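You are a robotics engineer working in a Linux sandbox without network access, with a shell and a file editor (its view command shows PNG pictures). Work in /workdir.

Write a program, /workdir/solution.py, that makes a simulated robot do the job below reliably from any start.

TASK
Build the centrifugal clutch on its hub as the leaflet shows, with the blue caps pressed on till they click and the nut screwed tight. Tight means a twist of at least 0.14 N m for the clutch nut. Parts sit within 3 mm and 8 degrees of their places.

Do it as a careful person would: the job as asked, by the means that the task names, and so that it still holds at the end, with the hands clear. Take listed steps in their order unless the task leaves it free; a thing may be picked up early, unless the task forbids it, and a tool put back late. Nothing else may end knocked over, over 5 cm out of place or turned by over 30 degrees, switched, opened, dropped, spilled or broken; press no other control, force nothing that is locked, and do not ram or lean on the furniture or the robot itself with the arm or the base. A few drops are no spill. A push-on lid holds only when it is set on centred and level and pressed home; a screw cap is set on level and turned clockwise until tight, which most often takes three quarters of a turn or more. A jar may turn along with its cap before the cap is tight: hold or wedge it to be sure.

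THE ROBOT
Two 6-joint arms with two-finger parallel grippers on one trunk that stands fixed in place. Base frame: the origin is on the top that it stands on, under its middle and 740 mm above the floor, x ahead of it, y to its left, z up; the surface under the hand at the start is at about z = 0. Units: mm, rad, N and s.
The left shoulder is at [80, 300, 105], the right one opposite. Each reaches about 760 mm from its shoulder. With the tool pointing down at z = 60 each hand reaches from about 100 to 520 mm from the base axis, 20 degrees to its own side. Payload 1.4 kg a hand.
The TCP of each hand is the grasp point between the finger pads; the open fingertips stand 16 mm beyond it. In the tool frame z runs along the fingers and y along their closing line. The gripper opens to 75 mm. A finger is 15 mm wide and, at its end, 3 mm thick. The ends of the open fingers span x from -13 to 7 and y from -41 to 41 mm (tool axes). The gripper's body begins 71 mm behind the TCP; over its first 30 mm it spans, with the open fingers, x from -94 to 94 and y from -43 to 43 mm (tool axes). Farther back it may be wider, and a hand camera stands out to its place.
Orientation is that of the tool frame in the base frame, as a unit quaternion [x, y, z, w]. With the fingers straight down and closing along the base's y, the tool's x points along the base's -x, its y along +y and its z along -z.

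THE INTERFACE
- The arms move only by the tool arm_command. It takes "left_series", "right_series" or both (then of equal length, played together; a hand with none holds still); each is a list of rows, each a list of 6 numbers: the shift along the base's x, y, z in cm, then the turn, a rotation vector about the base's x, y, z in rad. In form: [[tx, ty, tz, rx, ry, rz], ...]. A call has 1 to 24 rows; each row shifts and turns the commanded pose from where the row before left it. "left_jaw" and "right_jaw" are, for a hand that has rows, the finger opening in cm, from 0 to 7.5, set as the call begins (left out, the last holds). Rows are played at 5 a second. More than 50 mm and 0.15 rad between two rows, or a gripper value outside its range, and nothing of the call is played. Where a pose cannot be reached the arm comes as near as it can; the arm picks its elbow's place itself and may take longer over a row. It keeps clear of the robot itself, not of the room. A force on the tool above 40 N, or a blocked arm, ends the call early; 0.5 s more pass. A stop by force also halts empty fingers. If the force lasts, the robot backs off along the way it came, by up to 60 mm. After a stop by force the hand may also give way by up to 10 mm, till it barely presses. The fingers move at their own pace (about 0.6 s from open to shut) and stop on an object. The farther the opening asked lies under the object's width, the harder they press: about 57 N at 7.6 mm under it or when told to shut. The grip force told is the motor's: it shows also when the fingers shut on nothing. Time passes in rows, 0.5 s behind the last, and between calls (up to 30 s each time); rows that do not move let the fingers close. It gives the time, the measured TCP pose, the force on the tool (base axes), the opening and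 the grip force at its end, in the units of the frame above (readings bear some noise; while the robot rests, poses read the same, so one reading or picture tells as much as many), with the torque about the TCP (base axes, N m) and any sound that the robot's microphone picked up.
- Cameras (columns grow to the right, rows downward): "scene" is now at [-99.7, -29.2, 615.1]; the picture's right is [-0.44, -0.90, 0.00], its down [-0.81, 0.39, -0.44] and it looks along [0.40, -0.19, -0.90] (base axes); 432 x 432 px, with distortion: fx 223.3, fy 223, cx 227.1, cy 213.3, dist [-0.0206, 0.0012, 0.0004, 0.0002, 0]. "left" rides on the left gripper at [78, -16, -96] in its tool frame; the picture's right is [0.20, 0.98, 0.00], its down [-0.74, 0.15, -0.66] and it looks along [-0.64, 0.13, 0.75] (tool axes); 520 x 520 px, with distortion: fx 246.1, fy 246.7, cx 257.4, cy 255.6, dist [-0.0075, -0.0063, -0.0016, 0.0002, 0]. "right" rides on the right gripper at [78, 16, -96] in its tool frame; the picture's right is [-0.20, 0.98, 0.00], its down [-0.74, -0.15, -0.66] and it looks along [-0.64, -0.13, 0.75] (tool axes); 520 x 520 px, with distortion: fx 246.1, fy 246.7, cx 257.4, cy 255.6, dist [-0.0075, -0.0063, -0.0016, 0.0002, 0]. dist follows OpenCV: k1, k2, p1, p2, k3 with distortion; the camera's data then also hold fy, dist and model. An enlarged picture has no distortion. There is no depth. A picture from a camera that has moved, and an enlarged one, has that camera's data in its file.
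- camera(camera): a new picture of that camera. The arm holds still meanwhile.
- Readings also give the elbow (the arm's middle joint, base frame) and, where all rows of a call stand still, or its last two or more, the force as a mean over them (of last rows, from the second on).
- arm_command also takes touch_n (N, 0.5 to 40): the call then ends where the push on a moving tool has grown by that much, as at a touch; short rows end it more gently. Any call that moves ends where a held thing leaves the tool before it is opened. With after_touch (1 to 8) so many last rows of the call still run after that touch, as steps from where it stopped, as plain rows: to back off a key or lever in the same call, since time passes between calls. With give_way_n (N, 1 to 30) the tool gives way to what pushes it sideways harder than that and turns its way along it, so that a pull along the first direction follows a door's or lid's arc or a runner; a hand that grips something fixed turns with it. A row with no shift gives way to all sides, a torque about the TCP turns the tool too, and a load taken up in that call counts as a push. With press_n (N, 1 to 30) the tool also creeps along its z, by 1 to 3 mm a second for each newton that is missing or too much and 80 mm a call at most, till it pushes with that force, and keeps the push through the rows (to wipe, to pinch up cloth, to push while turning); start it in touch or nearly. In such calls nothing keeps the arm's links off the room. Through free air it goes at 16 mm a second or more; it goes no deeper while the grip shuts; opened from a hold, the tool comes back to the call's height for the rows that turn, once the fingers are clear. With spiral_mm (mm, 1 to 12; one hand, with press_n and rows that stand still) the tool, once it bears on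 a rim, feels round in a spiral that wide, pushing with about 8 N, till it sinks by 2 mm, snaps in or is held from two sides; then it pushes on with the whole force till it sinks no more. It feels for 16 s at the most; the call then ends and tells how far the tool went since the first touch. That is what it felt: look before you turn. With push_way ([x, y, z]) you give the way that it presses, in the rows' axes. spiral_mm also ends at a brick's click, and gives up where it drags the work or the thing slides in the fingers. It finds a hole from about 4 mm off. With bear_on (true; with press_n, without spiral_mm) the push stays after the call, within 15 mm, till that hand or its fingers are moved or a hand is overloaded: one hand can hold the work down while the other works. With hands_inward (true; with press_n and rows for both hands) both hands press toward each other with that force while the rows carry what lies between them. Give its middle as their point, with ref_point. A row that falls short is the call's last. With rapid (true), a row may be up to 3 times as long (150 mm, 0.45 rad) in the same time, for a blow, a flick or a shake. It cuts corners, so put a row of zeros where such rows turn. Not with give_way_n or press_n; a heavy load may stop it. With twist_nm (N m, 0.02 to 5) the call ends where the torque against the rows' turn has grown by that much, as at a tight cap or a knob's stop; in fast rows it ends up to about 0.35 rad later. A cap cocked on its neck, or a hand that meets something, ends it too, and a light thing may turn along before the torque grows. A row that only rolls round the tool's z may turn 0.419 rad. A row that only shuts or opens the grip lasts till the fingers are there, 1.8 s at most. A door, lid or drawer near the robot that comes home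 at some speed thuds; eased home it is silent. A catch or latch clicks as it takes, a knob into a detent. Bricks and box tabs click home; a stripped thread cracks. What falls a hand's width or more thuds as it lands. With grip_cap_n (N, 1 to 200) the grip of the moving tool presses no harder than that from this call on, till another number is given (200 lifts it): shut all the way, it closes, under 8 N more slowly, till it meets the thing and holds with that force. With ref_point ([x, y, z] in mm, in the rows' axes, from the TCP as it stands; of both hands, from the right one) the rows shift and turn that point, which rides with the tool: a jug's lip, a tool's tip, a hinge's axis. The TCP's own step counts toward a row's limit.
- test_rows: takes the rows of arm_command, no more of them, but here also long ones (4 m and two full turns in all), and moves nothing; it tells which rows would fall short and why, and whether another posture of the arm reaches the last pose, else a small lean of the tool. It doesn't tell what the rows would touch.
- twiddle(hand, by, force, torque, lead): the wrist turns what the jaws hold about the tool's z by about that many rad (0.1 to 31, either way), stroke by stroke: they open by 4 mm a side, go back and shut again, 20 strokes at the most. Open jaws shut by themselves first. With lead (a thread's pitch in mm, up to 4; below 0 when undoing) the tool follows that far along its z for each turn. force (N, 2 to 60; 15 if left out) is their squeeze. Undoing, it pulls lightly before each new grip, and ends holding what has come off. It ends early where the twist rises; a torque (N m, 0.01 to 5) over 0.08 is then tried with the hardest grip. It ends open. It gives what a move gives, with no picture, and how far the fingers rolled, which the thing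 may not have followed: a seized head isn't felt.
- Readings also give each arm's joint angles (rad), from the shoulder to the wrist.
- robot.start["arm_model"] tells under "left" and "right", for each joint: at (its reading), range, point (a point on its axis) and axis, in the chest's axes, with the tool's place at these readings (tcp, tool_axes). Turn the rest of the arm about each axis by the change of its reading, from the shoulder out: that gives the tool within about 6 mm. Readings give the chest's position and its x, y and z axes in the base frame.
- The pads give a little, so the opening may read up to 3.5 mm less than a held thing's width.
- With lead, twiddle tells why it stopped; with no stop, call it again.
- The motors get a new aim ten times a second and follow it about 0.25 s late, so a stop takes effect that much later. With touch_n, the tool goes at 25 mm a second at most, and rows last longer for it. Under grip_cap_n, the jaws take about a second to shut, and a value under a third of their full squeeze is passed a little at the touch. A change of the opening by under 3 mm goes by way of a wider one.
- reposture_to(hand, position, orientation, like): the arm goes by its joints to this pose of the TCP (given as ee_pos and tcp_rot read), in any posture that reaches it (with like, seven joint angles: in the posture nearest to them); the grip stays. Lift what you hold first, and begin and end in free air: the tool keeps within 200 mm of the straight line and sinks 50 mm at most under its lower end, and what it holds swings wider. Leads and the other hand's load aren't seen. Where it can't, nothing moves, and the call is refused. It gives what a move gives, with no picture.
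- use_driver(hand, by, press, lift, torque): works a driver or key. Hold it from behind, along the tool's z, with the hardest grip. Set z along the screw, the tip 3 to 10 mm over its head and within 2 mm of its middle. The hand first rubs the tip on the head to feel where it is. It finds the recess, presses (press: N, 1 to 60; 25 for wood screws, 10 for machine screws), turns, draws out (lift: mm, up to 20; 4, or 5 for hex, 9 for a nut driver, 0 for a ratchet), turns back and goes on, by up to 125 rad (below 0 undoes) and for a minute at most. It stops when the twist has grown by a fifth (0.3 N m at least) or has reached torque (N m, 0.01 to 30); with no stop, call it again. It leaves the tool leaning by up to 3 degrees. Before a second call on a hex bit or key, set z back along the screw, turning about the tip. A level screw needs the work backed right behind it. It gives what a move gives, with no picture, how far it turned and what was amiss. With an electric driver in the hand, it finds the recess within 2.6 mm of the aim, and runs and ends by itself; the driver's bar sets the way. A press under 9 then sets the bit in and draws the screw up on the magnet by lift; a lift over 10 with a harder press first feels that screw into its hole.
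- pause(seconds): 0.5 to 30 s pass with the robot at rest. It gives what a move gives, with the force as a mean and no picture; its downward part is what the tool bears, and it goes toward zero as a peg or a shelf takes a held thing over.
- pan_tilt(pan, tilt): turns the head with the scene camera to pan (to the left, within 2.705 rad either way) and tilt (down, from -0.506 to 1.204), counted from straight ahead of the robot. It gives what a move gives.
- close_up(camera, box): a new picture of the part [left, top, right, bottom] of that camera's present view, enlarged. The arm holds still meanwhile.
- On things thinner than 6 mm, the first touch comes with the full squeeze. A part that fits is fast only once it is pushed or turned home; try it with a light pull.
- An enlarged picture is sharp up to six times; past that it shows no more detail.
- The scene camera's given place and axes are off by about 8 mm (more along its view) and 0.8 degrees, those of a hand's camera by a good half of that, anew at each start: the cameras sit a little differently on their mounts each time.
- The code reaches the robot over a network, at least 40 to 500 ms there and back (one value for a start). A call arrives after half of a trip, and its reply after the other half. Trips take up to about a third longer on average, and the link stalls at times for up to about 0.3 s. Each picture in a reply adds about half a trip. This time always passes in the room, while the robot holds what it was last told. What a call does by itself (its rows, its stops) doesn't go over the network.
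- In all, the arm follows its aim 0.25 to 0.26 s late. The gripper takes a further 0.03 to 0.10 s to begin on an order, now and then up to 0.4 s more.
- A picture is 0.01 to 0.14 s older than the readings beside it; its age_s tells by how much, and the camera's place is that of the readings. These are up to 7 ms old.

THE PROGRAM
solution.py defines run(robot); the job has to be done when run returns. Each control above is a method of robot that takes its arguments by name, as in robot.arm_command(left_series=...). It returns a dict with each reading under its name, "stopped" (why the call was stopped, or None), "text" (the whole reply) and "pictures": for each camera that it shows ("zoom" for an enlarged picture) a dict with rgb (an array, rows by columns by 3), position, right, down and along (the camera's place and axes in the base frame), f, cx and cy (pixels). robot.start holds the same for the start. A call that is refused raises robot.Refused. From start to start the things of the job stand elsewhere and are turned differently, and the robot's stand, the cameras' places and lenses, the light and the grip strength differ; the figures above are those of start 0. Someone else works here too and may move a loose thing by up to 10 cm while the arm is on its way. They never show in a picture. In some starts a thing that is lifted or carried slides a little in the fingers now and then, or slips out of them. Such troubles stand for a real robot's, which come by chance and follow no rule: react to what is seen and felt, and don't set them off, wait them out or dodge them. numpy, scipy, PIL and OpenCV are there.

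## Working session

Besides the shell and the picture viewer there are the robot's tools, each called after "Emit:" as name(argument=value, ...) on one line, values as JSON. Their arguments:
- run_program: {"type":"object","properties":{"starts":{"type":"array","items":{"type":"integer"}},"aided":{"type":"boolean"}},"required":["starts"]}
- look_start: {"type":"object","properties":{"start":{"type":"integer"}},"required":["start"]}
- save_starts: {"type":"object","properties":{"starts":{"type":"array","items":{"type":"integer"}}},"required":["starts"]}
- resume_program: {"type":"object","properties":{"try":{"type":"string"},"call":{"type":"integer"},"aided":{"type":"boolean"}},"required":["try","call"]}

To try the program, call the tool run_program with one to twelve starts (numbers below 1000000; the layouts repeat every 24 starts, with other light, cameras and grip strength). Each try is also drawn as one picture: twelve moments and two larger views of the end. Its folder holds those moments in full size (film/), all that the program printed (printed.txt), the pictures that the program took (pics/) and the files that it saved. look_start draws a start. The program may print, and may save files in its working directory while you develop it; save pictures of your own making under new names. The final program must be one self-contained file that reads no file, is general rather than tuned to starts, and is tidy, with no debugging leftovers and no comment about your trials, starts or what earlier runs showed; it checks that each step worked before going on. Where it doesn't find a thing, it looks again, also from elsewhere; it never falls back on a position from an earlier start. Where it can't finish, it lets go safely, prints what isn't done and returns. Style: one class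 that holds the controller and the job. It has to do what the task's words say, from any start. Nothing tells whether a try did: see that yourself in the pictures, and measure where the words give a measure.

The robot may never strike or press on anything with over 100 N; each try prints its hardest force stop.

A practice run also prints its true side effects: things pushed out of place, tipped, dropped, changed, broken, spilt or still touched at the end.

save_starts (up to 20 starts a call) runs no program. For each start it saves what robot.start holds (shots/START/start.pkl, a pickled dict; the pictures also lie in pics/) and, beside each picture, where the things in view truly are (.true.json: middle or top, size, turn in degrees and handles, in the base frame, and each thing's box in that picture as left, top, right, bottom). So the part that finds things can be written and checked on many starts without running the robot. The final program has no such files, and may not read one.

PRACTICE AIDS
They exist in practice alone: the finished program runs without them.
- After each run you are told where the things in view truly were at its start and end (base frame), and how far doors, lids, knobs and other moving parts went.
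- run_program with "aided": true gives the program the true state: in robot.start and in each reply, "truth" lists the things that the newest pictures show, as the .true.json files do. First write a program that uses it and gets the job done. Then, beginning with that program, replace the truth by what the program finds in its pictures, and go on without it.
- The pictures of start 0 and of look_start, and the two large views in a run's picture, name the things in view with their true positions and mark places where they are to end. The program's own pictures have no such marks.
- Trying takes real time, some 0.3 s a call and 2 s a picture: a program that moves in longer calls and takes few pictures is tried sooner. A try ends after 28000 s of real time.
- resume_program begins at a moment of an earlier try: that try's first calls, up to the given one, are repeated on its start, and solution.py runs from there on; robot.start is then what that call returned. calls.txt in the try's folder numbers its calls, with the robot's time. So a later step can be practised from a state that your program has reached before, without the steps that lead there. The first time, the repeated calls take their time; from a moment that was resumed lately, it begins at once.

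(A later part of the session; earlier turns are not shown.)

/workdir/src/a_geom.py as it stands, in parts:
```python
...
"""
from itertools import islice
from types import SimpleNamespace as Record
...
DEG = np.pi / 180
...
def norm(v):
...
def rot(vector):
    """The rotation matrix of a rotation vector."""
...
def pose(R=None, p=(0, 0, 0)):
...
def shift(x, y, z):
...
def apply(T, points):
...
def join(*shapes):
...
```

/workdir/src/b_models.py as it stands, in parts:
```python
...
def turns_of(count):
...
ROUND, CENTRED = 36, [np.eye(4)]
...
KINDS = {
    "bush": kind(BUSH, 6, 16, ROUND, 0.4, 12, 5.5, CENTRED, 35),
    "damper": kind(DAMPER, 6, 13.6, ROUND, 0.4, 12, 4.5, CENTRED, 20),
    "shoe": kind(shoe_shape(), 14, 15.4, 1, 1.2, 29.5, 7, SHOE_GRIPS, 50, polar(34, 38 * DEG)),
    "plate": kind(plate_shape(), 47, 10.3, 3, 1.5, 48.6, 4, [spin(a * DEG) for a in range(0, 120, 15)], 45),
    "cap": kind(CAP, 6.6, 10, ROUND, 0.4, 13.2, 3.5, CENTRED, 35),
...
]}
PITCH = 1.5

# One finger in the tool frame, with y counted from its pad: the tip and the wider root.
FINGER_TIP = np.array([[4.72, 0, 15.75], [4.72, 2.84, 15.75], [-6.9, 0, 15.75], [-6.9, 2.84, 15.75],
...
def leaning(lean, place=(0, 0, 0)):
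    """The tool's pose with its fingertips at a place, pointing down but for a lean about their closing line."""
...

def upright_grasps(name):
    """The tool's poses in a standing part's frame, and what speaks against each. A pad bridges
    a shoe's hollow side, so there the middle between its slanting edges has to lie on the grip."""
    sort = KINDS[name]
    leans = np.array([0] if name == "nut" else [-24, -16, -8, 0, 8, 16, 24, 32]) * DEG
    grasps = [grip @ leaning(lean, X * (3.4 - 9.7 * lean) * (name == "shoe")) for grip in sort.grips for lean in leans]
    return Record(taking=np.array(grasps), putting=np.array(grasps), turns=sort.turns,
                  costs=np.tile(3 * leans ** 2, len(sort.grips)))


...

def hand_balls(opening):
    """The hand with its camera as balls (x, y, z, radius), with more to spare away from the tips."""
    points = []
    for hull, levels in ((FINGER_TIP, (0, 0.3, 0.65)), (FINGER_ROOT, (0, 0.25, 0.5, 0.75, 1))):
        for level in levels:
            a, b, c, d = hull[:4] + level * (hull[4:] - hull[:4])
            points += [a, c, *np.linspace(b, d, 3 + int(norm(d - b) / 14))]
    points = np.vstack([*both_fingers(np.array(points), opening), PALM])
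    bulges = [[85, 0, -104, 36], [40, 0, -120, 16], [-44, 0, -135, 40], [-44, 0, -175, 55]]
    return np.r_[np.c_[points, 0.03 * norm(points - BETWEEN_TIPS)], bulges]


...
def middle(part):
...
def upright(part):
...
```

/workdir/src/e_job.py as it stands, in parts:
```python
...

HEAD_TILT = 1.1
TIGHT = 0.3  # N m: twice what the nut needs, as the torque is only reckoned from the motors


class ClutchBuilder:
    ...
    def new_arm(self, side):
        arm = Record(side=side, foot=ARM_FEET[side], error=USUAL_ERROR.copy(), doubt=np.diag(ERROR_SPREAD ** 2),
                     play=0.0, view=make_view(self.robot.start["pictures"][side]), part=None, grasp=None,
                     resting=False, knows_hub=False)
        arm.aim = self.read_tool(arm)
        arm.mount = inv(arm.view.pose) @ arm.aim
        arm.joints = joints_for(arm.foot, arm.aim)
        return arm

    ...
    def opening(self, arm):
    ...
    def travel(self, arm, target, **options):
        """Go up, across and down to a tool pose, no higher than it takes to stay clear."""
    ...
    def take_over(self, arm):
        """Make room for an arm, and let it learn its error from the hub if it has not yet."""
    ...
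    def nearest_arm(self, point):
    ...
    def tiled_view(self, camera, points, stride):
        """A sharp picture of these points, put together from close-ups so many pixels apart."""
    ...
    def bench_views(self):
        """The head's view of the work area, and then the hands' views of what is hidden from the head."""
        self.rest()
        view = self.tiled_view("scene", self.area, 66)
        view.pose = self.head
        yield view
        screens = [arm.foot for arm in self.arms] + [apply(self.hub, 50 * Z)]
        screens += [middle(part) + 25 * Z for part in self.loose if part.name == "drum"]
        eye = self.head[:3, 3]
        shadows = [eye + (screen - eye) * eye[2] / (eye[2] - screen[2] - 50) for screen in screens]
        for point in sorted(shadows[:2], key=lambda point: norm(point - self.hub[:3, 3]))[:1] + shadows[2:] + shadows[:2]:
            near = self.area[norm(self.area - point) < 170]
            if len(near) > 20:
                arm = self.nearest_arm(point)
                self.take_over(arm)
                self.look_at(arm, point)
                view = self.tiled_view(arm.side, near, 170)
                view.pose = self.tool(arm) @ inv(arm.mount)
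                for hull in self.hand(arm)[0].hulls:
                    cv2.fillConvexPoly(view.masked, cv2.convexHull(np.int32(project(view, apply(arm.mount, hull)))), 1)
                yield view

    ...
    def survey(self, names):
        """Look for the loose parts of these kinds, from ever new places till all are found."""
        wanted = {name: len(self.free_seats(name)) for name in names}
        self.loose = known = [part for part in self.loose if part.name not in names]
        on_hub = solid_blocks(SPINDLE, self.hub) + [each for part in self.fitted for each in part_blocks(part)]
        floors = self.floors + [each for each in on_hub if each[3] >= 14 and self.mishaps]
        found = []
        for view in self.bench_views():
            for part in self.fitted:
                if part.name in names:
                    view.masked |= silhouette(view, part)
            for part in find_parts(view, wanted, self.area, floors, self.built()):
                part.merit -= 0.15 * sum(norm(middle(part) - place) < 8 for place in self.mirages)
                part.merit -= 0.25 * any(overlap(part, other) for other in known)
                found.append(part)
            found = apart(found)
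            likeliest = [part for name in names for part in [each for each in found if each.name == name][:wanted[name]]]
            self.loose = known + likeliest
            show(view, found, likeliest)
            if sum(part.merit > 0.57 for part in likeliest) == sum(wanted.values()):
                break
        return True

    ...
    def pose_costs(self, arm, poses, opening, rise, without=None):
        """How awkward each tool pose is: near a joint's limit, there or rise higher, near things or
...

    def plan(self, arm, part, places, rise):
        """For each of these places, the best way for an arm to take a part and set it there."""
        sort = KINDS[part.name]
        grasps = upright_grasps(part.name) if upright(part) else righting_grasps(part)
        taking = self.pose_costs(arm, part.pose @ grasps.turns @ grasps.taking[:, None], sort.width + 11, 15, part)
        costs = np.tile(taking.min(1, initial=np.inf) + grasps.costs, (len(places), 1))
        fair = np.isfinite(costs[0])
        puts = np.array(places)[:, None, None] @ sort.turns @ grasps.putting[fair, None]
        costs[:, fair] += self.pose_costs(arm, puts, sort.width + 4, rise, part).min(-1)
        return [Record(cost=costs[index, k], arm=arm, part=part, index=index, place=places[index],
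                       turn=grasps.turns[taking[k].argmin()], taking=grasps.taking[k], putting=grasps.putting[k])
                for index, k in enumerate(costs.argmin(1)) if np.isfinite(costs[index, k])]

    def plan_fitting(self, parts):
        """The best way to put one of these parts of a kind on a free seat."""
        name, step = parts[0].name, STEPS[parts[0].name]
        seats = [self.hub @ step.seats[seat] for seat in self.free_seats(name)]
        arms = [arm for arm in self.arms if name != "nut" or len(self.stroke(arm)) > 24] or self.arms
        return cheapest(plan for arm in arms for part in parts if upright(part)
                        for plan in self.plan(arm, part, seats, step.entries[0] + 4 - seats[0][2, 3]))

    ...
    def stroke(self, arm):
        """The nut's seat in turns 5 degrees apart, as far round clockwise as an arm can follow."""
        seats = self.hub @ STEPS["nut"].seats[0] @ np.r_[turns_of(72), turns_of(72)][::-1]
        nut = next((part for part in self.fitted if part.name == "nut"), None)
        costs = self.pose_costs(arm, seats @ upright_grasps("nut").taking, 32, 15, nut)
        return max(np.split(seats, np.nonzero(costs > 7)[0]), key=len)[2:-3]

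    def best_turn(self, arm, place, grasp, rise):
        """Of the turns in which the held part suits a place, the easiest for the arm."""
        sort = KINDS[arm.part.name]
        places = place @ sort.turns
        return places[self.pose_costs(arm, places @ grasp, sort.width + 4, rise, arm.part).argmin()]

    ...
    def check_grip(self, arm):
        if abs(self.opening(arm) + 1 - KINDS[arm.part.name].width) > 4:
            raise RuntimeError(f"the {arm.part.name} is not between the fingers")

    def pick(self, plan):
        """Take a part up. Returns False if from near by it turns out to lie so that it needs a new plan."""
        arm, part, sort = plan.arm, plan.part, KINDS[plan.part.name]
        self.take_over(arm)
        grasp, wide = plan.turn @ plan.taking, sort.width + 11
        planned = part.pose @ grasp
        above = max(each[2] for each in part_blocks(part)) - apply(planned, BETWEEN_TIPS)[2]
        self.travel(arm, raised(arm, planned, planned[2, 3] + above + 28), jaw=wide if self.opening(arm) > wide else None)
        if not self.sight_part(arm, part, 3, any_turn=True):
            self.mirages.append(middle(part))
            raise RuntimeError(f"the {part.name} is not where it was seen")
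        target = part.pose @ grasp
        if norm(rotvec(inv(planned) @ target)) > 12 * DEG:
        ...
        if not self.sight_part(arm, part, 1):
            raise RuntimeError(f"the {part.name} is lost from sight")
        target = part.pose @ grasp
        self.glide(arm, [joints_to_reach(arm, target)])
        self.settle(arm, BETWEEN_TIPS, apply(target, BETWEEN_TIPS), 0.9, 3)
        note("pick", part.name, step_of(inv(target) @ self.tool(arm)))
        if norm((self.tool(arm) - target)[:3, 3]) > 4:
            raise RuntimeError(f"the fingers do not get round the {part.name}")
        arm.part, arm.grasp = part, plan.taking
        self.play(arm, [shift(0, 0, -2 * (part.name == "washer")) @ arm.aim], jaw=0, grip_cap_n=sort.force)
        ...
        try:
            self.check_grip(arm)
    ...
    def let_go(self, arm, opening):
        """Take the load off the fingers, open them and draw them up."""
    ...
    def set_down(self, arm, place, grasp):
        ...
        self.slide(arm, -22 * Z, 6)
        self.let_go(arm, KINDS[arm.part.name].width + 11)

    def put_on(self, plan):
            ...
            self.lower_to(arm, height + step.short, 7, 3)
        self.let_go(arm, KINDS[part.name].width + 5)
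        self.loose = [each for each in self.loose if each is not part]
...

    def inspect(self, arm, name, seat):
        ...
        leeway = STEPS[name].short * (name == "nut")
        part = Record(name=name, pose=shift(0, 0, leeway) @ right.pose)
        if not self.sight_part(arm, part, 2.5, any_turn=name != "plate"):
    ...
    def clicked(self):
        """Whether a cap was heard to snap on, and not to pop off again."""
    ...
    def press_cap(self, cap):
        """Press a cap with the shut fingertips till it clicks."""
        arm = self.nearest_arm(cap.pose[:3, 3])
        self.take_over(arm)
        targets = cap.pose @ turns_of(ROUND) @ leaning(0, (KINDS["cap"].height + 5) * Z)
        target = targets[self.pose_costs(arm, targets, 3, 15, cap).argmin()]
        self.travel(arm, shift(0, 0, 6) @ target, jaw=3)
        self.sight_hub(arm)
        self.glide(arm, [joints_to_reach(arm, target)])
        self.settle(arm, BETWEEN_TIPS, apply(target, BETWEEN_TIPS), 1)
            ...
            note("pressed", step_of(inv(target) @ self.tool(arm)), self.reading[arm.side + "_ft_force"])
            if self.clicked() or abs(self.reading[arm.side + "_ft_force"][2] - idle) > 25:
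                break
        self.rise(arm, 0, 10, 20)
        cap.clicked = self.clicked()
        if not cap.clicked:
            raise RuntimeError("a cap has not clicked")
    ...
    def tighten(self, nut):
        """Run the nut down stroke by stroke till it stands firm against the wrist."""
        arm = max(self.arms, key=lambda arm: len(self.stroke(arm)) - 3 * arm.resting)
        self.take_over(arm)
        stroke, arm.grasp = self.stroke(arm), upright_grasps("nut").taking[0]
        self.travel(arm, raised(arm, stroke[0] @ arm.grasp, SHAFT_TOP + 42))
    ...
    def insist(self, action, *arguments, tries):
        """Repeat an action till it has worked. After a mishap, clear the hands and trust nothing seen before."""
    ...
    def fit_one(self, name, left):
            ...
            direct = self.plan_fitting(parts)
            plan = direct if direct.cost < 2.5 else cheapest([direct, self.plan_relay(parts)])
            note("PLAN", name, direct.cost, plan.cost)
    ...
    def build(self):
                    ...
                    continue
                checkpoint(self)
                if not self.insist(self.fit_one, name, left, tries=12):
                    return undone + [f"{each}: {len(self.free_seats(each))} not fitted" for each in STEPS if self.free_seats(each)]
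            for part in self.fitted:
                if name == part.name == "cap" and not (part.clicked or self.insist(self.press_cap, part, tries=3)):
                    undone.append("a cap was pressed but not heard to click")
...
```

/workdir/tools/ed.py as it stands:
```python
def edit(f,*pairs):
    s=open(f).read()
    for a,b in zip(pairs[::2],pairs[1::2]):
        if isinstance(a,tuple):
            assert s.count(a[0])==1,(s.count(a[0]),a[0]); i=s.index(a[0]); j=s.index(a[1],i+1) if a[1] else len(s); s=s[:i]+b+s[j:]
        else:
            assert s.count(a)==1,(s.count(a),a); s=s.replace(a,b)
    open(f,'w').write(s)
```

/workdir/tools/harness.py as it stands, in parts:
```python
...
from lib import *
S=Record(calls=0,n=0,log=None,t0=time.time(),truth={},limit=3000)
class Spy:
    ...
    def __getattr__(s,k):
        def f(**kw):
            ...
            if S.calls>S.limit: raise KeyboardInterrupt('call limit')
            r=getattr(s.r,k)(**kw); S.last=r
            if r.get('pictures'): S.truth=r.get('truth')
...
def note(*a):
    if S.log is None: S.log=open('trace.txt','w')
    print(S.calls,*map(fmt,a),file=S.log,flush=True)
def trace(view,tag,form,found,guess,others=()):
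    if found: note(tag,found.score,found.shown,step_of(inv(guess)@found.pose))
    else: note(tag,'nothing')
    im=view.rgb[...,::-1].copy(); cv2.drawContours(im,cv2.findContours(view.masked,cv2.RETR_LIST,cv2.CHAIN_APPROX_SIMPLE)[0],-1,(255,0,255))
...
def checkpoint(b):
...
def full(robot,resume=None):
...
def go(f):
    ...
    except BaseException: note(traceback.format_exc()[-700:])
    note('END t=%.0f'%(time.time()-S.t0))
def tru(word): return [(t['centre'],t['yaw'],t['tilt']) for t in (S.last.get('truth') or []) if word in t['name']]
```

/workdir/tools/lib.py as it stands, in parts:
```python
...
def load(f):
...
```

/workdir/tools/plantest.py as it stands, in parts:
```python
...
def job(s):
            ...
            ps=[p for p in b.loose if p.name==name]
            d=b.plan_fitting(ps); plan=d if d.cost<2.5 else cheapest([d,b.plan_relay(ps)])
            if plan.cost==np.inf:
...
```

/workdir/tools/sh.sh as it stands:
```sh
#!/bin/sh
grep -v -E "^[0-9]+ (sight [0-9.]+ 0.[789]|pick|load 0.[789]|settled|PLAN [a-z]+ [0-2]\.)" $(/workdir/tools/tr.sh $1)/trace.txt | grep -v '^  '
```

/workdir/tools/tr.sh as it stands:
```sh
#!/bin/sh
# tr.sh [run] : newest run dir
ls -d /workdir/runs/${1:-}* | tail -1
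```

```bash
cd /workdir; python3 - <<'E'
import sys; sys.path.insert(0,'tools')
from ed import edit
edit('src/b_models.py',
('def upright_grasps(name):','def hand_balls'),
'''def upright_grasps(part, leans):
    """The ways to take a standing part: the tool's poses in its frame as it is taken and put, the
    width between the pads, and what speaks against each. A pad bridges a shoe's hollow side, so
    there the middle between its slanting edges has to lie on the grip."""
    sort = KINDS[part.name]
    for grip in sort.grips:
        for lean in np.array(leans) * DEG:
            grasp = grip @ leaning(lean, X * (3.4 - 9.7 * lean) * (part.name == "shoe"))
            yield Record(taking=sort.turns @ grasp, putting=grasp, width=sort.width, cost=3 * lean ** 2)


def righting_grasps(part):
    """The same for a tipped part. The hand takes it leaning one way and sets it down leaning the
    other, near enough to upright for it to fall on its foot; one on its head comes to lie.
    One that lies along an edge is first carried away from there by its two ends."""
    sort = KINDS[part.name]
    tall, tipped = sort.height > 30, 180 if part.pose[2, 2] < -0.7 else 90
    turns, deeper = turns_of(ROUND), shift(0, 0, 2.5)
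    if part.name != "cap":
        turns = np.r_[turns, pose(rot(X * np.pi), Z * sort.height) @ turns]
    level = turns[np.abs((part.pose @ turns)[:, 2, 1]) < 0.1]
    for first, second, way in product((20, 28, 36), np.array([28, 36]) + 10 * tall, (DEG, -DEG)):
        taking, putting = (leaning(lean * way, sort.middle + 14 * tall * Z) @ deeper for lean in (tipped - first, second))
        yield Record(taking=level @ taking, putting=putting, width=sort.width, cost=(72 + 10 * tall - first - second) / 10)
    if tipped == 90:
        yield Record(taking=turns @ pose(rot(X * np.pi / 2), sort.middle) @ leaning(0) @ deeper,
                     putting=leaning(0, sort.radius * Z) @ deeper, width=sort.height, cost=5)


''',
'PITCH = 1.5\n','PITCH = 1.5\nTIGHT = 0.3  # N m: twice what the nut needs, as the torque is only reckoned from the motors\n')
edit('src/a_geom.py','from itertools import islice','from itertools import islice, product')
edit('src/e_job.py',
'''HEAD_TILT = 1.1
TIGHT = 0.3  # N m: twice what the nut needs, as the torque is only reckoned from the motors
''','''HEAD_TILT = 1.1
LEANS = range(-24, 33, 8)
NUT_GRASP = KINDS["nut"].grips[0] @ leaning(0)
''',
'part=None, grasp=None,\n                     resting','part=None, grasp=None,\n                     width=0, resting',
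('    def plan(self, arm, part, places, rise):','    def plan_fitting'),
'''    def plan(self, arm, part, places, rise, leans=LEANS):
        """The ways for an arm to take a part and set it on one of these places."""
        puts = np.array(places)[:, None] @ KINDS[part.name].turns
        for grasp in upright_grasps(part, leans) if upright(part) else righting_grasps(part):
            taking = self.pose_costs(arm, part.pose @ grasp.taking, grasp.width + 11, 15, part)
            if np.isfinite(taking).any():
                putting = self.pose_costs(arm, puts @ grasp.putting, grasp.width + 4, rise, part).min(1)
                for index, place in enumerate(places):
                    yield Record(cost=grasp.cost + taking.min() + putting[index], arm=arm, part=part, index=index, place=place,
                                 taking=grasp.taking[taking.argmin()], putting=grasp.putting, width=grasp.width)

''',
'''                        for plan in self.plan(arm, part, seats, step.entries[0] + 4 - seats[0][2, 3]))''',
'''                        for plan in self.plan(arm, part, seats, rise, [0] if name == "nut" else LEANS))''',
'''        arms = [arm for arm in self.arms if name != "nut" or len(self.stroke(arm)) > 24] or self.arms
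''','''        arms = [self.screwing_arm()] if name == "nut" else self.arms
        rise = step.entries[0] + 4 - seats[0][2, 3]
''',
'''costs = self.pose_costs(arm, seats @ upright_grasps("nut").taking, 32, 15, nut)
        return max(np.split(seats, np.nonzero(costs > 7)[0]), key=len)[2:-3]
''','''costs = self.pose_costs(arm, seats @ NUT_GRASP, 32, 9, nut)
        return max(np.split(seats, np.nonzero(costs > 7)[0]), key=len)[2:-3]

    def screwing_arm(self):
        return max(self.arms, key=lambda arm: len(self.stroke(arm)) - norm(arm.foot - self.hub[:3, 3]) / 20)
''',
'''arm = max(self.arms, key=lambda arm: len(self.stroke(arm)) - 3 * arm.resting)''','arm = self.screwing_arm()',
'''self.stroke(arm), upright_grasps("nut").taking[0]''','self.stroke(arm), NUT_GRASP',
'''if abs(self.opening(arm) + 1 - KINDS[arm.part.name].width) > 4:''','if abs(self.opening(arm) + 1 - arm.width) > 4:',
'''grasp, wide = plan.turn @ plan.taking, sort.width + 11''','grasp, wide = plan.taking, plan.width + 11',
'arm.part, arm.grasp = part, plan.taking','arm.part, arm.grasp, arm.width = part, grasp, plan.width',
'self.let_go(arm, KINDS[arm.part.name].width + 11)','self.let_go(arm, arm.width + 11)',
'self.let_go(arm, KINDS[part.name].width + 5)','self.let_go(arm, arm.width + 5)',
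'''        sort = KINDS[arm.part.name]
        places = place @ sort.turns
        return places[self.pose_costs(arm, places @ grasp, sort.width + 4, rise, arm.part).argmin()]''',
'''        places = place @ KINDS[arm.part.name].turns
        return places[self.pose_costs(arm, places @ grasp, arm.width + 4, rise, arm.part).argmin()]''',
'part = Record(name=name, pose=shift(0, 0, leeway) @ right.pose)','part = Record(name=name, pose=shift(0, 0, leeway) @ right.pose, merit=1)',
'''for point in sorted(shadows[:2], key=lambda point: norm(point - self.hub[:3, 3]))[:1] + shadows[2:] + shadows[:2]:''',
'for point in shadows:',
'''        screens = [arm.foot for arm in self.arms] + [apply(self.hub, 50 * Z)]
        screens += [middle(part) + 25 * Z for part in self.loose if part.name == "drum"]
''','''        near, far = sorted((arm.foot for arm in self.arms), key=lambda foot: norm(foot - self.hub[:3, 3]))
        screens = [near, apply(self.hub, 50 * Z), *[middle(part) + 25 * Z for part in self.loose if part.name == "drum"], far]
''',
'''            near = self.area[norm(self.area - point) < 170]
            if len(near) > 20:''','''            patch = self.area[norm(self.area - point) < 170]
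            if len(patch) > 20:''','self.tiled_view(arm.side, near, 170)','self.tiled_view(arm.side, patch, 170)')
E
grep -n "plan.turn\|\.turn\b" src/*.py; time python3 tools/plantest.py 0 7 9 19 47 12 2>&1 | tail
```

```text
0 hub 312,-136 stroke 0/46: r r r r r r shoe r 3.0 shoe r 3.0 shoe r 4.6 r r r r bearing r 3.5 r washer relay l 5.2<6.4 washer r 3.0 r 21s
7 hub 307,-73 stroke 0/46: l bushT relay r 2.7<inf r bushT relay l 3.4<inf r r l r shoe l 2.6 shoe r 3.0 shoe r 3.5 r r r r bearing l 5.2 r washer r 3.4 nut relay l 6.5<inf r 23s
9 hub 302,79 stroke 45/0: l l l l l damperT relay l 7.7<inf l shoe l 3.0 shoe l 3.0 shoe r 3.1 r l l capT relay r 4.1<inf l bearing l 3.5 r washer l 3.1 nut relay l 2.5<2.6 l 22s
19 hub 313,-42 stroke 3/46: l l bushT relay l 2.7<inf r l r damperT relay l 7.8<inf r shoe l 2.6 shoe r 3.0 shoe r 3.5 r r l l bearing r 3.9 r washer l 3.2 r 22s
47 hub 320,-140 stroke 0/46: r l r r r damperT relay l 3.6<inf r shoe r 3.0 shoe r 3.1 shoe relay r 9.3<inf shoe r 3.8 r r r r bearingT relay l 5.1<inf bearing r 3.5 r washer r 2.6 nut relay l 2.0<inf r 24s
12 hub 310,70 stroke 45/0: l l bushT relay l 3.4<inf l l l l shoe l 2.6 shoe l 3.3 shoe relay r 4.3<inf shoe l 2.7 l l l capT relay r 4.4<inf r bearing l 3.9 r washer l 2.7 l 27s
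real	1m12.034s
user	2m18.749s
sys	0m0.090s
```

```bash
cd /workdir; sed -i 's/direct.cost < 2.5 else/direct.cost < 4 else/' src/e_job.py; sed -i 's/d.cost<2.5/d.cost<4/g' tools/plantest.py; cat solution.py
```

```text
import sys; sys.path.insert(0,'/workdir/tools')
from harness import *
def run(robot): full(robot)
```

Emit:
run_program(starts=[25])

```text
start 25: the program ran to its end; ended at 1337 s after 1025 calls; force stops 0; side effects: none; picture: runs/032_start25/film.png
truly, at the start (base frame, mm): rubber damper middle [490.0, 273.0, 7.0], turned -43.0 degrees; clutch shoe middle [446.0, 13.0, 8.0], turned -15.0 degrees; rubber damper middle [346.0, 141.0, 15.0], turned -12.0 degrees; clutch shoe middle [462.0, -85.0, 8.0], turned 162.0 degrees; rubber damper middle [437.0, 255.0, 7.0], turned -130.0 degrees; clutch shoe middle [129.0, 13.0, 8.0], turned -135.0 degrees; side plate middle [234.0, -325.0, 6.0], turned -159.0 degrees; needle bearing middle [292.0, -126.0, 24.0], turned 54.0 degrees; sprocket drum middle [411.0, -319.0, 24.0], turned -8.0 degrees; thrust washer middle [354.0, 241.0, 11.0], turned -88.0 degrees; blue retaining cap middle [438.0, 174.0, 5.0], turned 81.0 degrees; blue retaining cap middle [496.0, 235.0, 5.0], turned -71.0 degrees; clutch nut middle [273.0, -52.0, 8.0], turned 117.0 degrees; thick head washer middle [345.0, -543.0, 19.0], turned -90.0 degrees; cylinder head middle [445.0, -555.0, 12.0], turned -90.0 degrees; gasket set carton middle [675.0, -430.0, 55.0], turned -94.0 degrees
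truly, at the end (base frame, mm): rubber damper middle [301.0, 107.0, 46.0], turned -128.0 degrees; rubber damper middle [346.0, 60.0, 46.0], turned -42.0 degrees; rubber damper middle [283.0, 44.0, 46.0], turned 178.0 degrees; sprocket drum middle [310.0, 70.0, 65.0], turned 74.0 degrees; thrust washer middle [311.0, 70.0, 91.0], turned -144.0 degrees; blue retaining cap middle [319.0, 34.0, 63.0], turned 24.0 degrees; blue retaining cap middle [337.0, 96.0, 64.0], turned -96.0 degrees; clutch nut middle [168.0, -83.0, 8.0], turned 88.0 degrees
Trying again: row 12 steps farther than a row can; nothing moved.
Trying again: row 12 steps farther than a row can; nothing moved.
Trying again: row 12 steps farther than a row can; nothing moved.
Trying again: row 12 steps farther than a row can; nothing moved.
Trying again: the left arm cannot hold the nut level over its seat.
Trying again: the left arm cannot hold the nut level over its seat.
Trying again: row 12 steps farther than a row can; nothing moved.
Trying again: row 12 steps farther than a row can; nothing moved.
Trying again: row 12 steps farther than a row can; nothing moved.
Trying again: row 12 steps farther than a row can; nothing moved.
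Trying again: the left arm cannot hold the nut level over its seat.
Trying again: row 12 steps farther than a row can; nothing moved.
```

```bash
cd /workdir; tools/sh.sh 032 | cut -c1-200 | head -150
```

```text
1 fingers 0.76 0.94 [10.5 1.3 -6.6 0.1 0.1 -0.0]
2 fingers 0.85 0.97 [-1.9 3.2 1.4 0.1 0.0 -0.1]
12 jig 0.82 1.00 [0.0 0.0 0.0 0.0 0.0 0.0]
28 SURVEY 17 
28 CK t=46 clock 9.10
30 sight 18.2 0.59 0.96 [-5.2 7.1 -4.3 -1.2 -0.7 3.8]
36 grip 10.90 31.10
46 lowered 61.90 53.71 [0.4 2.1 -0.4] 10.90
47 lowered 39.10 39.94 [1.0 2.2 3.8] 10.90
52 INSPECT bush [-0.9 -0.4 1.5] 0.24
52 CK t=104 clock 62.90
59 grip 10.50 28.80
69 lowered 61.90 55.78 [2.8 3.7 0.6] 10.50
70 lowered 39.10 40.16 [1.7 5.1 4.7] 10.50
75 INSPECT bush [-0.1 -0.5 1.2] 0.12
75 CK t=150 clock 92.20
84 grip 10.50 32.20
98 lowered 61.90 65.32 [2.8 -2.0 6.9] 10.50
99 lowered 61.90 65.20 [-1.9 1.3 5.0] 10.50
100 lowered 61.90 65.32 [-0.6 1.9 4.6] 10.50
108 lowered 61.90 58.16 [0.0 0.5 -0.1] 10.50
109 lowered 39.10 39.21 [0.8 -1.2 5.5] 10.50
114 INSPECT bush [-0.9 0.3 1.6] 0.15
114 CK t=242 clock 149.10
122 grip 10.90 18.40
124 load 0.63 0.55 [-0.5 0.2 0.9 -0.1 -0.1 -0.0]
128 load 0.63 0.55 [-0.1 0.0 0.1 0.1 0.1 0.0]
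132 lowered 48.90 44.48 [-0.4 0.8 0.9] 10.90
133 lowered 39.10 39.08 [1.1 -2.4 3.8] 10.90
138 sight 2.5 0.60 1.00 [0.1 -0.3 0.9 0.1 -0.1 -0.0]
138 INSPECT damper [-0.2 0.1 0.9] 0.10
138 CK t=288 clock 180.20
144 grip 10.30 21.70
146 load 0.68 0.51 [0.7 -0.1 0.3 0.2 -0.3 0.0]
150 load 0.61 0.51 [-0.0 -0.0 -0.0 -0.1 0.1 -0.0]
156 lowered 48.90 42.71 [0.7 0.8 0.2] 10.30
157 lowered 39.10 39.13 [2.5 -3.0 5.2] 10.30
162 sight 2.5 0.57 1.00 [-0.4 -0.0 1.1 -0.1 0.5 0.0]
162 INSPECT damper [-0.4 0.1 1.1] 0.55
162 CK t=334 clock 209.70
169 grip 10.50 18.90
175 load 0.61 0.52 [-0.0 -0.2 0.3 0.1 0.2 -0.0]
180 lowered 48.90 43.54 [-0.2 0.1 0.5] 10.50
181 lowered 39.10 39.45 [2.0 -1.2 6.5] 10.50
186 sight 2.5 0.58 1.00 [-0.1 0.1 0.9 -0.2 -0.2 -0.0]
186 INSPECT damper [-0.1 -0.1 0.9] 0.29
186 CK t=383 clock 242.90
195 grip 29.10 51.40
210 lowered 51.10 43.29 [1.2 -1.6 0.1] 28.90
211 lowered 44.10 40.71 [0.2 -2.0 2.7] 28.90
216 INSPECT shoe [-0.8 -0.2 0.2] 0.51
216 CK t=437 clock 278.90
216 PLAN shoe 3.13 3.13
225 grip 29.10 52.20
237 lowered 51.10 45.64 [0.0 -0.9 0.4] 29.10
238 lowered 44.10 43.38 [0.0 0.1 4.9] 29.10
243 INSPECT shoe [-0.2 0.9 -0.0] 0.35
243 CK t=492 clock 311.10
243 PLAN shoe 3.44 3.44
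253 grip 29.40 51.90
266 lowered 51.10 44.51 [2.9 1.8 -0.4] 29.20
267 lowered 44.10 43.38 [2.6 2.5 3.3] 29.20
272 INSPECT shoe [1.2 0.3 -0.4] 0.43
272 CK t=549 clock 352.10
280 grip 46.60 41.70
290 lowered 61.90 56.13 [-0.4 1.0 0.1] 46.60
291 lowered 55.10 55.88 [-0.4 0.8 2.8] 46.60
296 INSPECT plate [0.2 -0.3 0.6] 0.11
296 CK t=612 clock 387.10
304 grip 12.20 27.90
318 lowered 61.90 58.71 [2.2 -2.8 4.0] 12.20
319 lowered 60.50 58.56 [0.8 -0.9 4.2] 12.20
324 INSPECT cap [-0.1 -0.0 2.1] 0.31
324 CK t=676 clock 425.60
331 grip 12.00 32.70
343 lowered 61.90 59.24 [2.2 -0.8 4.2] 12.00
344 lowered 60.50 58.90 [1.3 -1.3 5.0] 12.00
346 TEXT arm_command heard: snap
349 INSPECT cap [-0.1 0.3 1.4] 0.30
349 CK t=729 clock 458.30
356 grip 12.20 28.20
366 lowered 61.90 58.74 [1.2 -0.5 2.5] 12.20
367 lowered 60.50 58.53 [1.6 -3.0 4.7] 12.20
369 TEXT arm_command heard: snap
372 INSPECT cap [-0.1 0.2 1.9] 0.38
378 pressed [-1.0 -0.2 2.2 -0.1 -0.0 -0.1] [1.2 -1.1 1.7]
379 pressed [-1.1 -0.5 2.8 -0.1 -0.4 -0.0] [4.3 -4.0 6.9]
380 TEXT arm_command heard: snap
380 pressed [-0.8 -0.1 4.6 -0.3 -1.1 -0.0] [1.8 -2.2 7.2]
381 CK t=798 clock 503.90
381 PLAN bearing 3.92 3.92
390 grip 21.80 29.80
401 lowered 99.90 91.53 [3.4 -2.7 2.0] 21.80
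402 lowered 85 77.68 [1.7 -1.0 0.7] 21.80
403 lowered 41.30 41.24 [3.8 -2.4 6.1] 21.80
407 sight 1.1 0.66 0.38 [-0.2 0.2 0.2 0.1 -0.0 0.0]
408 INSPECT bearing [-0.0 0.5 0.4] 0.11
408 CK t=860 clock 543.20
413 sight 1.7 0.67 0.98 [-0.1 0.2 0.0 -0.0 0.3 -0.3]
417 grip 42.40 52.30
419 load 0.59 0.95 [-0.1 -0.3 0.1 -0.1 -0.2 0.2]
421 load 0.66 0.95 [0.8 -0.2 -5.1 -0.4 -1.1 0.0]
424 load 0.66 0.95 [0.1 -0.1 0.1 -0.1 -0.1 -0.0]
427 load 0.67 0.95 [-0.0 0.0 0.0 -0.0 0.0 0.0]
430 load 0.65 0.95 [0.0 -0.0 -0.0 0.0 -0.0 -0.0]
438 lowered 54 41.94 [2.6 2.2 2.2] 42.30
439 lowered 41.30 41.19 [2.0 2.5 7.4] 42.30
443 sight 1.2 0.62 0.24 [0.0 0.3 0.3 -0.5 0.1 0.1]
444 sight 2.5 0.68 0.87 [-0.6 0.2 -0.8 0.1 0.0 -0.1]
444 INSPECT drum [-0.6 -0.3 -0.8] 0.10
444 CK t=957 clock 592.00
444 PLAN washer 3.29 3.29
454 grip 26.80 31.20
465 lowered 99.90 93.39 [0.6 -1.4 -0.2] 26.80
466 lowered 93.30 91.45 [3.1 -3.7 5.1] 26.80
471 INSPECT washer [0.4 0.7 2.3] 0.27
471 CK t=1015 clock 630.20
480 grip 18.30 40.90
487 load 0.67 0.57 [0.1 -0.2 -0.4 0.1 0.2 -0.1]
490 load 0.68 0.57 [0.0 -0.0 -0.0 -0.0 0.0 -0.1]
493 load 0.67 0.57 [0.0 0.0 -0.0 0.0 -0.1 0.1]
496 lowered 101.40 102.38 [1.5 -2.7 4.5] 18.30
497 TROUBLE row 12 steps farther than a row can; nothing moved
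519 SURVEY 1 
528 grip 18.30 40.90
534 load 0.63 0.61 [0.2 -0.4 -1.6 -1.6 -0.5 -0.1]
537 load 0.65 0.61 [-0.1 0.4 -0.2 0.3 0.3 0.1]
540 load 0.66 0.62 [-0.0 0.0 0.0 0.1 -0.0 -0.0]
543 lowered 101.40 102.55 [2.3 -2.7 5.8] 18.30
544 TROUBLE row 12 steps farther than a row can; nothing moved
566 SURVEY 1 
575 grip 18.30 41.70
581 load 0.65 0.57 [0.1 -0.2 -0.3 0.0 0.1 -0.1]
584 load 0.64 0.57 [0.0 -0.0 -0.0 -0.1 0.0 0.0]
587 load 0.65 0.57 [-0.0 0.0 0.0 0.0 -0.0 0.0]
595 lowered 101.40 102.41 [1.2 -2.0 3.9] 18.30
596 TROUBLE row 12 steps farther than a row can; nothing moved
618 SURVEY 1 
625 grip 18.30 41.30
631 load 0.63 0.60 [0.3 -0.5 -2.1 -1.7 -0.8 0.1]
634 load 0.66 0.61 [0.0 0.1 -0.0 0.7 0.0 0.0]
637 load 0.68 0.61 [-0.0 0.0 0.1 -0.0 0.1 -0.0]
642 lowered 101.40 102.30 [0.9 -2.2 4.7] 18.30
643 TROUBLE row 12 steps farther than a row can; nothing moved
665 SURVEY 1 
674 grip 18.30 40.50
688 TROUBLE the left arm cannot hold the nut level over its seat
710 SURVEY 1 
718 grip 18.10 41.20
732 TROUBLE the left arm cannot hold the nut level over its seat
```

```bash
cd /workdir; python3 - <<'E'
import sys; sys.path.insert(0,'/workdir/tools')
from lib import *
d=pickle.load(open('runs/032_start25/ck381.pkl','rb'))
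print(d['hub'][:3,3])
for p in d['fitted']:
    if p.name=='cap': print(p.pose[:3,3]-d['hub'][:3,3]+[310,70,0],p.clicked)
E
sed -n '1,12p;28,54p' runs/032_start25/calls.txt | cut -c1-150; grep -E "^(34[2-9]|36[5-9]|37[0-9]|380) " runs/032_start25/trace.txt | cut -c1-150; grep -h "TEXT" runs/032_start25/trace.txt | cut -d' ' -f2- | sort | uniq -c; du -sh runs/032_start25; df -h /workdir | tail -1; uptime
```

```text
[324.02  66.79   0.  ]
[319.1   33.41  57.5 ] True
[337.13  96.17  57.5 ] True
[273.77  80.41  57.5 ] True
1 0.2 s close_up
2 0.8 s close_up
3 5.1 s arm_command
4 9.1 s arm_command
5 10.6 s pan_tilt
6 10.8 s camera
7 12.3 s pan_tilt
8 12.6 s camera
9 13.0 s close_up
10 13.4 s close_up
11 13.8 s close_up
12 14.2 s close_up
28 23.5 s close_up
29 34.7 s arm_command
30 35.0 s close_up
31 38.8 s arm_command
32 39.1 s close_up
33 40.7 s arm_command
34 41.0 s close_up
35 42.7 s arm_command
36 44.8 s arm_command
37 46.3 s arm_command
38 46.6 s close_up
39 49.6 s arm_command
40 49.9 s close_up
41 52.0 s arm_command
42 52.3 s close_up
43 52.8 s close_up
44 54.1 s arm_command
45 55.1 s arm_command
46 56.7 s arm_command
47 58.6 s arm_command
48 59.6 s arm_command
49 61.0 s arm_command
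50 62.9 s arm_command
51 63.4 s close_up
52 64.0 s close_up
53 67.8 s arm_command
54 68.1 s close_up
342 settled [0.2 -0.2 0.8 -0.0 -0.3 0.4]
343 lowered 61.90 59.24 [2.2 -0.8 4.2] 12.00
344 lowered 60.50 58.90 [1.3 -1.3 5.0] 12.00
346 TEXT arm_command heard: snap
348 sight 1.0 0.77 0.47 [-0.5 -0.1 -0.0 -0.1 0.2 0.0]
349 sight 2.5 0.82 0.93 [0.1 0.3 1.4 -0.3 0.2 -0.0]
349 INSPECT cap [-0.1 0.3 1.4] 0.30
349 CK t=729 clock 458.30
349 PLAN cap 1.68 1.68
365 settled [0.4 0.3 -0.6 -0.1 0.1 0.2]
366 lowered 61.90 58.74 [1.2 -0.5 2.5] 12.20
367 lowered 60.50 58.53 [1.6 -3.0 4.7] 12.20
369 TEXT arm_command heard: snap
371 sight 0.9 0.75 0.43 [-0.2 0.7 0.2 0.0 -0.0 0.0]
372 sight 2.5 0.86 1.00 [0.1 -0.2 1.9 -0.4 -0.0 -0.0]
372 INSPECT cap [-0.1 0.2 1.9] 0.38
374 sight 1.1 0.82 0.37 [-0.7 -0.7 0.0 -0.3 -0.1 -0.2]
378 pressed [-1.0 -0.2 2.2 -0.1 -0.0 -0.1] [1.2 -1.1 1.7]
379 pressed [-1.1 -0.5 2.8 -0.1 -0.4 -0.0] [4.3 -4.0 6.9]
380 TEXT arm_command heard: snap
380 pressed [-0.8 -0.1 4.6 -0.3 -1.1 -0.0] [1.8 -2.2 7.2]
      3 TEXT arm_command heard: snap
191M	runs/032_start25
/dev/vda        252G  3.4G   78G   5% /
 20:13:47 up  6:11,  0 users,  load average: 0.19, 0.11, 0.12
```

```bash
cd /workdir; python3 - <<'E'
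import sys; sys.path.insert(0,'tools')
from ed import edit
edit('src/e_job.py','arm.part, arm.grasp, arm.width = part, grasp, plan.width','arm.part, arm.grasp, arm.width = part, plan.putting if upright(part) else grasp, plan.width',
'''"""Press a cap with the shut fingertips till it clicks."""''','''"""Press a cap with the shut fingertips till it clicks, or firmly if it has clicked before."""''',
'''abs(self.reading[arm.side + "_ft_force"][2] - idle) > 25:''','''abs(self.reading[arm.side + "_ft_force"][2] - idle) > (12 if cap.clicked else 25):''',
'''        cap.clicked = self.clicked()
''','''        cap.clicked |= self.clicked()
''',
'''not (part.clicked or self.insist(self.press_cap, part, tries=3)):''','not (self.insist(self.press_cap, part, tries=3) or part.clicked):')
edit('tools/harness.py','limit=3000)','limit=900,troubles=0)',
'''    print(S.calls,*map(fmt,a),file=S.log,flush=True)
''','''    print(S.calls,*map(fmt,a),file=S.log,flush=True)
    S.troubles=0 if a[0]=='CK' else S.troubles+(a[0]=='TROUBLE')
    if a[0]=='TROUBLE' and S.troubles>=4: raise KeyboardInterrupt('troubles')
''',
"r=getattr(s.r,k)(**kw); S.last=r","t=time.time(); r=getattr(s.r,k)(**kw); S.last=r; S.spent[k]=S.spent.get(k,0)+time.time()-t",
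"truth={},","truth={},spent={},","note('END t=%.0f'%(time.time()-S.t0))","note('END t=%.0f'%(time.time()-S.t0),time.strftime('%H:%M:%S'),str({k:int(v) for k,v in S.spent.items()}))")
E
cat > solution.py <<'E'
import sys; sys.path.insert(0,'/workdir/tools')
from harness import *
def run(robot): full(robot,('032_start25',471))
E
sed -n '/def build/,/def withdraw/p' src/e_job.py | head -5
```

```text
    def build(self):
        """Follow the leaflet. Returns what is not done."""
        if self.hub is None:
            for arm in self.arms:
                self.find_fingers(arm)
```

```bash
cd /workdir; python3 - <<'E'
import sys; sys.path.insert(0,'tools')
from ed import edit
edit('src/e_job.py',
('            for part in self.fitted:\n                if name == part.name == "cap"','        checkpoint(self)\n        if not self.insist(self.tighten'),
'''                if name == "cap" and not (self.insist(self.press_cap, self.fitted[-1], tries=3) or self.fitted[-1].clicked):
                    undone.append("a cap was pressed but not heard to click")
''',
('        arm = self.nearest_arm(cap.pose[:3, 3])\n','        self.travel(arm, shift(0, 0, 6) @ target, jaw=3)'),
'''        targets = cap.pose @ turns_of(ROUND) @ leaning(0, (KINDS["cap"].height + 5) * Z)
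        arm = min(self.arms, key=lambda arm: self.pose_costs(arm, targets, 3, 6, cap).min() + arm.resting)
        self.take_over(arm)
        target = targets[self.pose_costs(arm, targets, 3, 6, cap).argmin()]
''')
E
```

```text
(no output)
```

Emit:
resume_program(try="032_start25", call=471)

```text
start 25: the program ran to its end; ended at 876 s after 115 calls; force stops 0; side effects: none; picture: runs/033_start25/film.png
truly, at the start (base frame, mm): rubber damper middle [490.0, 273.0, 7.0], turned -43.0 degrees; clutch shoe middle [446.0, 13.0, 8.0], turned -15.0 degrees; rubber damper middle [346.0, 141.0, 15.0], turned -12.0 degrees; clutch shoe middle [462.0, -85.0, 8.0], turned 162.0 degrees; rubber damper middle [437.0, 255.0, 7.0], turned -130.0 degrees; clutch shoe middle [129.0, 13.0, 8.0], turned -135.0 degrees; side plate middle [234.0, -325.0, 6.0], turned -159.0 degrees; needle bearing middle [292.0, -126.0, 24.0], turned 54.0 degrees; sprocket drum middle [411.0, -319.0, 24.0], turned -8.0 degrees; thrust washer middle [354.0, 241.0, 11.0], turned -88.0 degrees; blue retaining cap middle [438.0, 174.0, 5.0], turned 81.0 degrees; blue retaining cap middle [496.0, 235.0, 5.0], turned -71.0 degrees; clutch nut middle [273.0, -52.0, 8.0], turned 117.0 degrees; thick head washer middle [345.0, -543.0, 19.0], turned -90.0 degrees; cylinder head middle [445.0, -555.0, 12.0], turned -90.0 degrees; gasket set carton middle [675.0, -430.0, 55.0], turned -94.0 degrees
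truly, at the end (base frame, mm): rubber damper middle [301.0, 107.0, 46.0], turned -128.0 degrees; rubber damper middle [346.0, 60.0, 46.0], turned -42.0 degrees; rubber damper middle [283.0, 44.0, 46.0], turned 178.0 degrees; sprocket drum middle [310.0, 70.0, 65.0], turned 74.0 degrees; thrust washer middle [311.0, 70.0, 91.0], turned -145.0 degrees; blue retaining cap middle [319.0, 34.0, 63.0], turned 24.0 degrees; blue retaining cap middle [337.0, 96.0, 64.0], turned -96.0 degrees; clutch nut middle [310.0, 70.0, 100.0], turned -160.0 degrees
```

```bash
cd /workdir; tools/sh.sh 033 | cut -c1-200 | head -70
```

```text
471 CK t=355 clock 630.20
480 grip 18.30 41.60
494 lowered 101.40 101.90 [2.2 -1.1 4.4] 18.30
497 pulled 101.51 [-4.0 4.4 -8.7]
502 INSPECT nut [0.5 -0.1 9.6] 0.16
502 CK t=390 clock 677.30
512 stroke 8 101.89 18.10 -0.09 -0.09 [0.4 1.6 -1.2]
518 stroke 9 100.19 18.10 0.04 0.04 [4.1 -5.5 2.1]
524 stroke 9 99.67 18.10 -0.03 -0.03 [5.8 -4.6 1.6]
530 stroke 9 99.08 18.10 0.08 0.08 [5.1 -5.6 1.0]
536 stroke 9 98.36 18.10 -0.02 -0.02 [2.9 -2.1 -0.2]
542 stroke 9 97.65 18.10 0.05 0.05 [3.4 -4.4 2.1]
548 stroke 9 96.86 18.10 0.06 0.06 [0.7 -0.7 -1.1]
554 stroke 9 96.20 18.10 0.04 0.04 [2.5 -2.7 0.8]
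560 stroke 9 95.39 18.10 0.05 0.05 [1.0 0.1 -0.9]
566 stroke 9 94.60 18.10 0.08 0.08 [5.1 -6.8 1.7]
572 TEXT arm_command stopped in row 7 (left hand): the torque grew by the amount asked; the commanded pose is now the measured one
573 stroke 9 93.87 18.10 0.08 0.30 [1.4 -2.2 2.2]
578 TEXT arm_command stopped in row 2 (left hand): the torque grew by the amount asked; the commanded pose is now the measured one
579 stroke 3 93.32 18.30 0.08 0.43 [-0.2 -2.8 0.4]
583 UNDONE []
586 END t=555 20:28:30 {'arm_command': 172, 'close_up': 16, 'camera': 1}
```

```bash
cd /workdir; ls runs/033_start25 | head -20; grep -E "^57[2-9]|^58" runs/033_start25/trace.txt | cut -c1-160
```

```text
calls.txt
ck471.pkl
ck502.pkl
end.jpg
film
film.png
pics
printed.txt
rd471.pkl
rd502.pkl
solution.py
t0473.jpg
t0475.jpg
t0482.jpg
t0484.jpg
t0486.jpg
t0487.jpg
t0501.jpg
t0502.jpg
t0506.jpg
572 TEXT arm_command stopped in row 7 (left hand): the torque grew by the amount asked; the commanded pose is now the measured one
573 stroke 9 93.87 18.10 0.08 0.30 [1.4 -2.2 2.2]
575 sight 1.4 0.75 1.00 [-0.2 -0.1 0.4 0.9 -1.2 0.8]
578 TEXT arm_command stopped in row 2 (left hand): the torque grew by the amount asked; the commanded pose is now the measured one
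579 stroke 3 93.32 18.30 0.08 0.43 [-0.2 -2.8 0.4]
583 UNDONE []
586 END t=555 20:28:30 {'arm_command': 172, 'close_up': 16, 'camera': 1}
```

View /workdir/runs/033_start25/end.jpg

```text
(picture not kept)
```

```bash
cd /workdir; cat > tools/assemble.py <<'E'
"""python3 tools/assemble.py [dev|resume run call]  -> writes solution.py (final by default)"""
import sys,re,glob
if len(sys.argv)>1:
    arg='' if sys.argv[1]=='dev' else ',(%r,%s)'%(sys.argv[2],sys.argv[3])
    open('/workdir/solution.py','w').write("import sys; sys.path.insert(0,'/workdir/tools')\nfrom harness import *\ndef run(robot): full(robot%s)\n"%arg); sys.exit()
s=''.join(open(f).read() for f in sorted(glob.glob('/workdir/src/[a-z]_*.py')))
s=''.join(l for l in s.splitlines(True) if not re.match(r'\s+(note|trace|show|checkpoint)\(',l))
compile(s,'solution.py','exec'); open('/workdir/solution.py','w').write(s); print(len(s.splitlines()),'lines; longest',max(map(len,s.splitlines())))
E
python3 tools/assemble.py; python3 tools/assemble.py dev
```

```text
1642 lines; longest 134
```

Emit:
run_program(starts=[33])

```text
start 33: the program ran to its end; ended at 524 s after 351 calls; force stops 0; side effects: none; picture: runs/034_start33/film.png
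truly, at the start (base frame, mm): rubber damper middle [411.0, 148.0, 7.0], turned 27.0 degrees; clutch shoe middle [444.0, -29.0, 8.0], turned 7.0 degrees; bronze pivot bush middle [468.0, 144.0, 8.0], turned -96.0 degrees; rubber damper middle [250.0, 419.0, 6.0], turned -176.0 degrees; clutch shoe middle [260.0, -73.0, 8.0], turned -53.0 degrees; clutch shoe middle [352.0, -77.0, 8.0], turned 19.0 degrees; side plate middle [157.0, -189.0, 6.0], turned 77.0 degrees; needle bearing middle [225.0, 134.0, 24.0], turned -80.0 degrees; sprocket drum middle [393.0, -267.0, 24.0], turned 21.0 degrees; thrust washer middle [316.0, 277.0, 11.0], turned -68.0 degrees; blue retaining cap middle [510.0, 323.0, 5.0], turned -167.0 degrees; blue retaining cap middle [412.0, 83.0, 5.0], turned -101.0 degrees; clutch nut middle [192.0, 281.0, 8.0], turned 176.0 degrees; cylinder head middle [445.0, -555.0, 12.0], turned -90.0 degrees; clutch leaflet middle [602.0, 60.0, 133.0], turned -91.0 degrees; gasket set carton middle [675.0, -430.0, 55.0], turned -94.0 degrees
truly, at the end (base frame, mm): bronze pivot bush middle [319.0, 34.0, 47.0], turned -9.0 degrees; rubber damper middle [301.0, 106.0, 46.0], turned 19.0 degrees; clutch shoe middle [444.0, -29.0, 8.0], turned 7.0 degrees; bronze pivot bush middle [274.0, 81.0, 47.0], turned -104.0 degrees; clutch shoe middle [260.0, -73.0, 8.0], turned -53.0 degrees; bronze pivot bush middle [337.0, 96.0, 47.0], turned 173.0 degrees; rubber damper middle [283.0, 44.0, 46.0], turned 112.0 degrees; clutch shoe middle [352.0, -77.0, 8.0], turned 19.0 degrees; side plate middle [157.0, -189.0, 6.0], turned 77.0 degrees; needle bearing middle [225.0, 134.0, 24.0], turned -80.0 degrees; sprocket drum middle [393.0, -267.0, 24.0], turned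 21.0 degrees; blue retaining cap middle [412.0, 83.0, 5.0], turned -101.0 degrees; clutch nut middle [192.0, 281.0, 8.0], turned 176.0 degrees; clutch leaflet middle [602.0, 60.0, 133.0], turned -91.0 degrees
Trying again: the damper is not where it was seen.
Trying again: no hand can take a damper.
Trying again: no hand can take a damper.
Trying again: no hand can take a damper.
```

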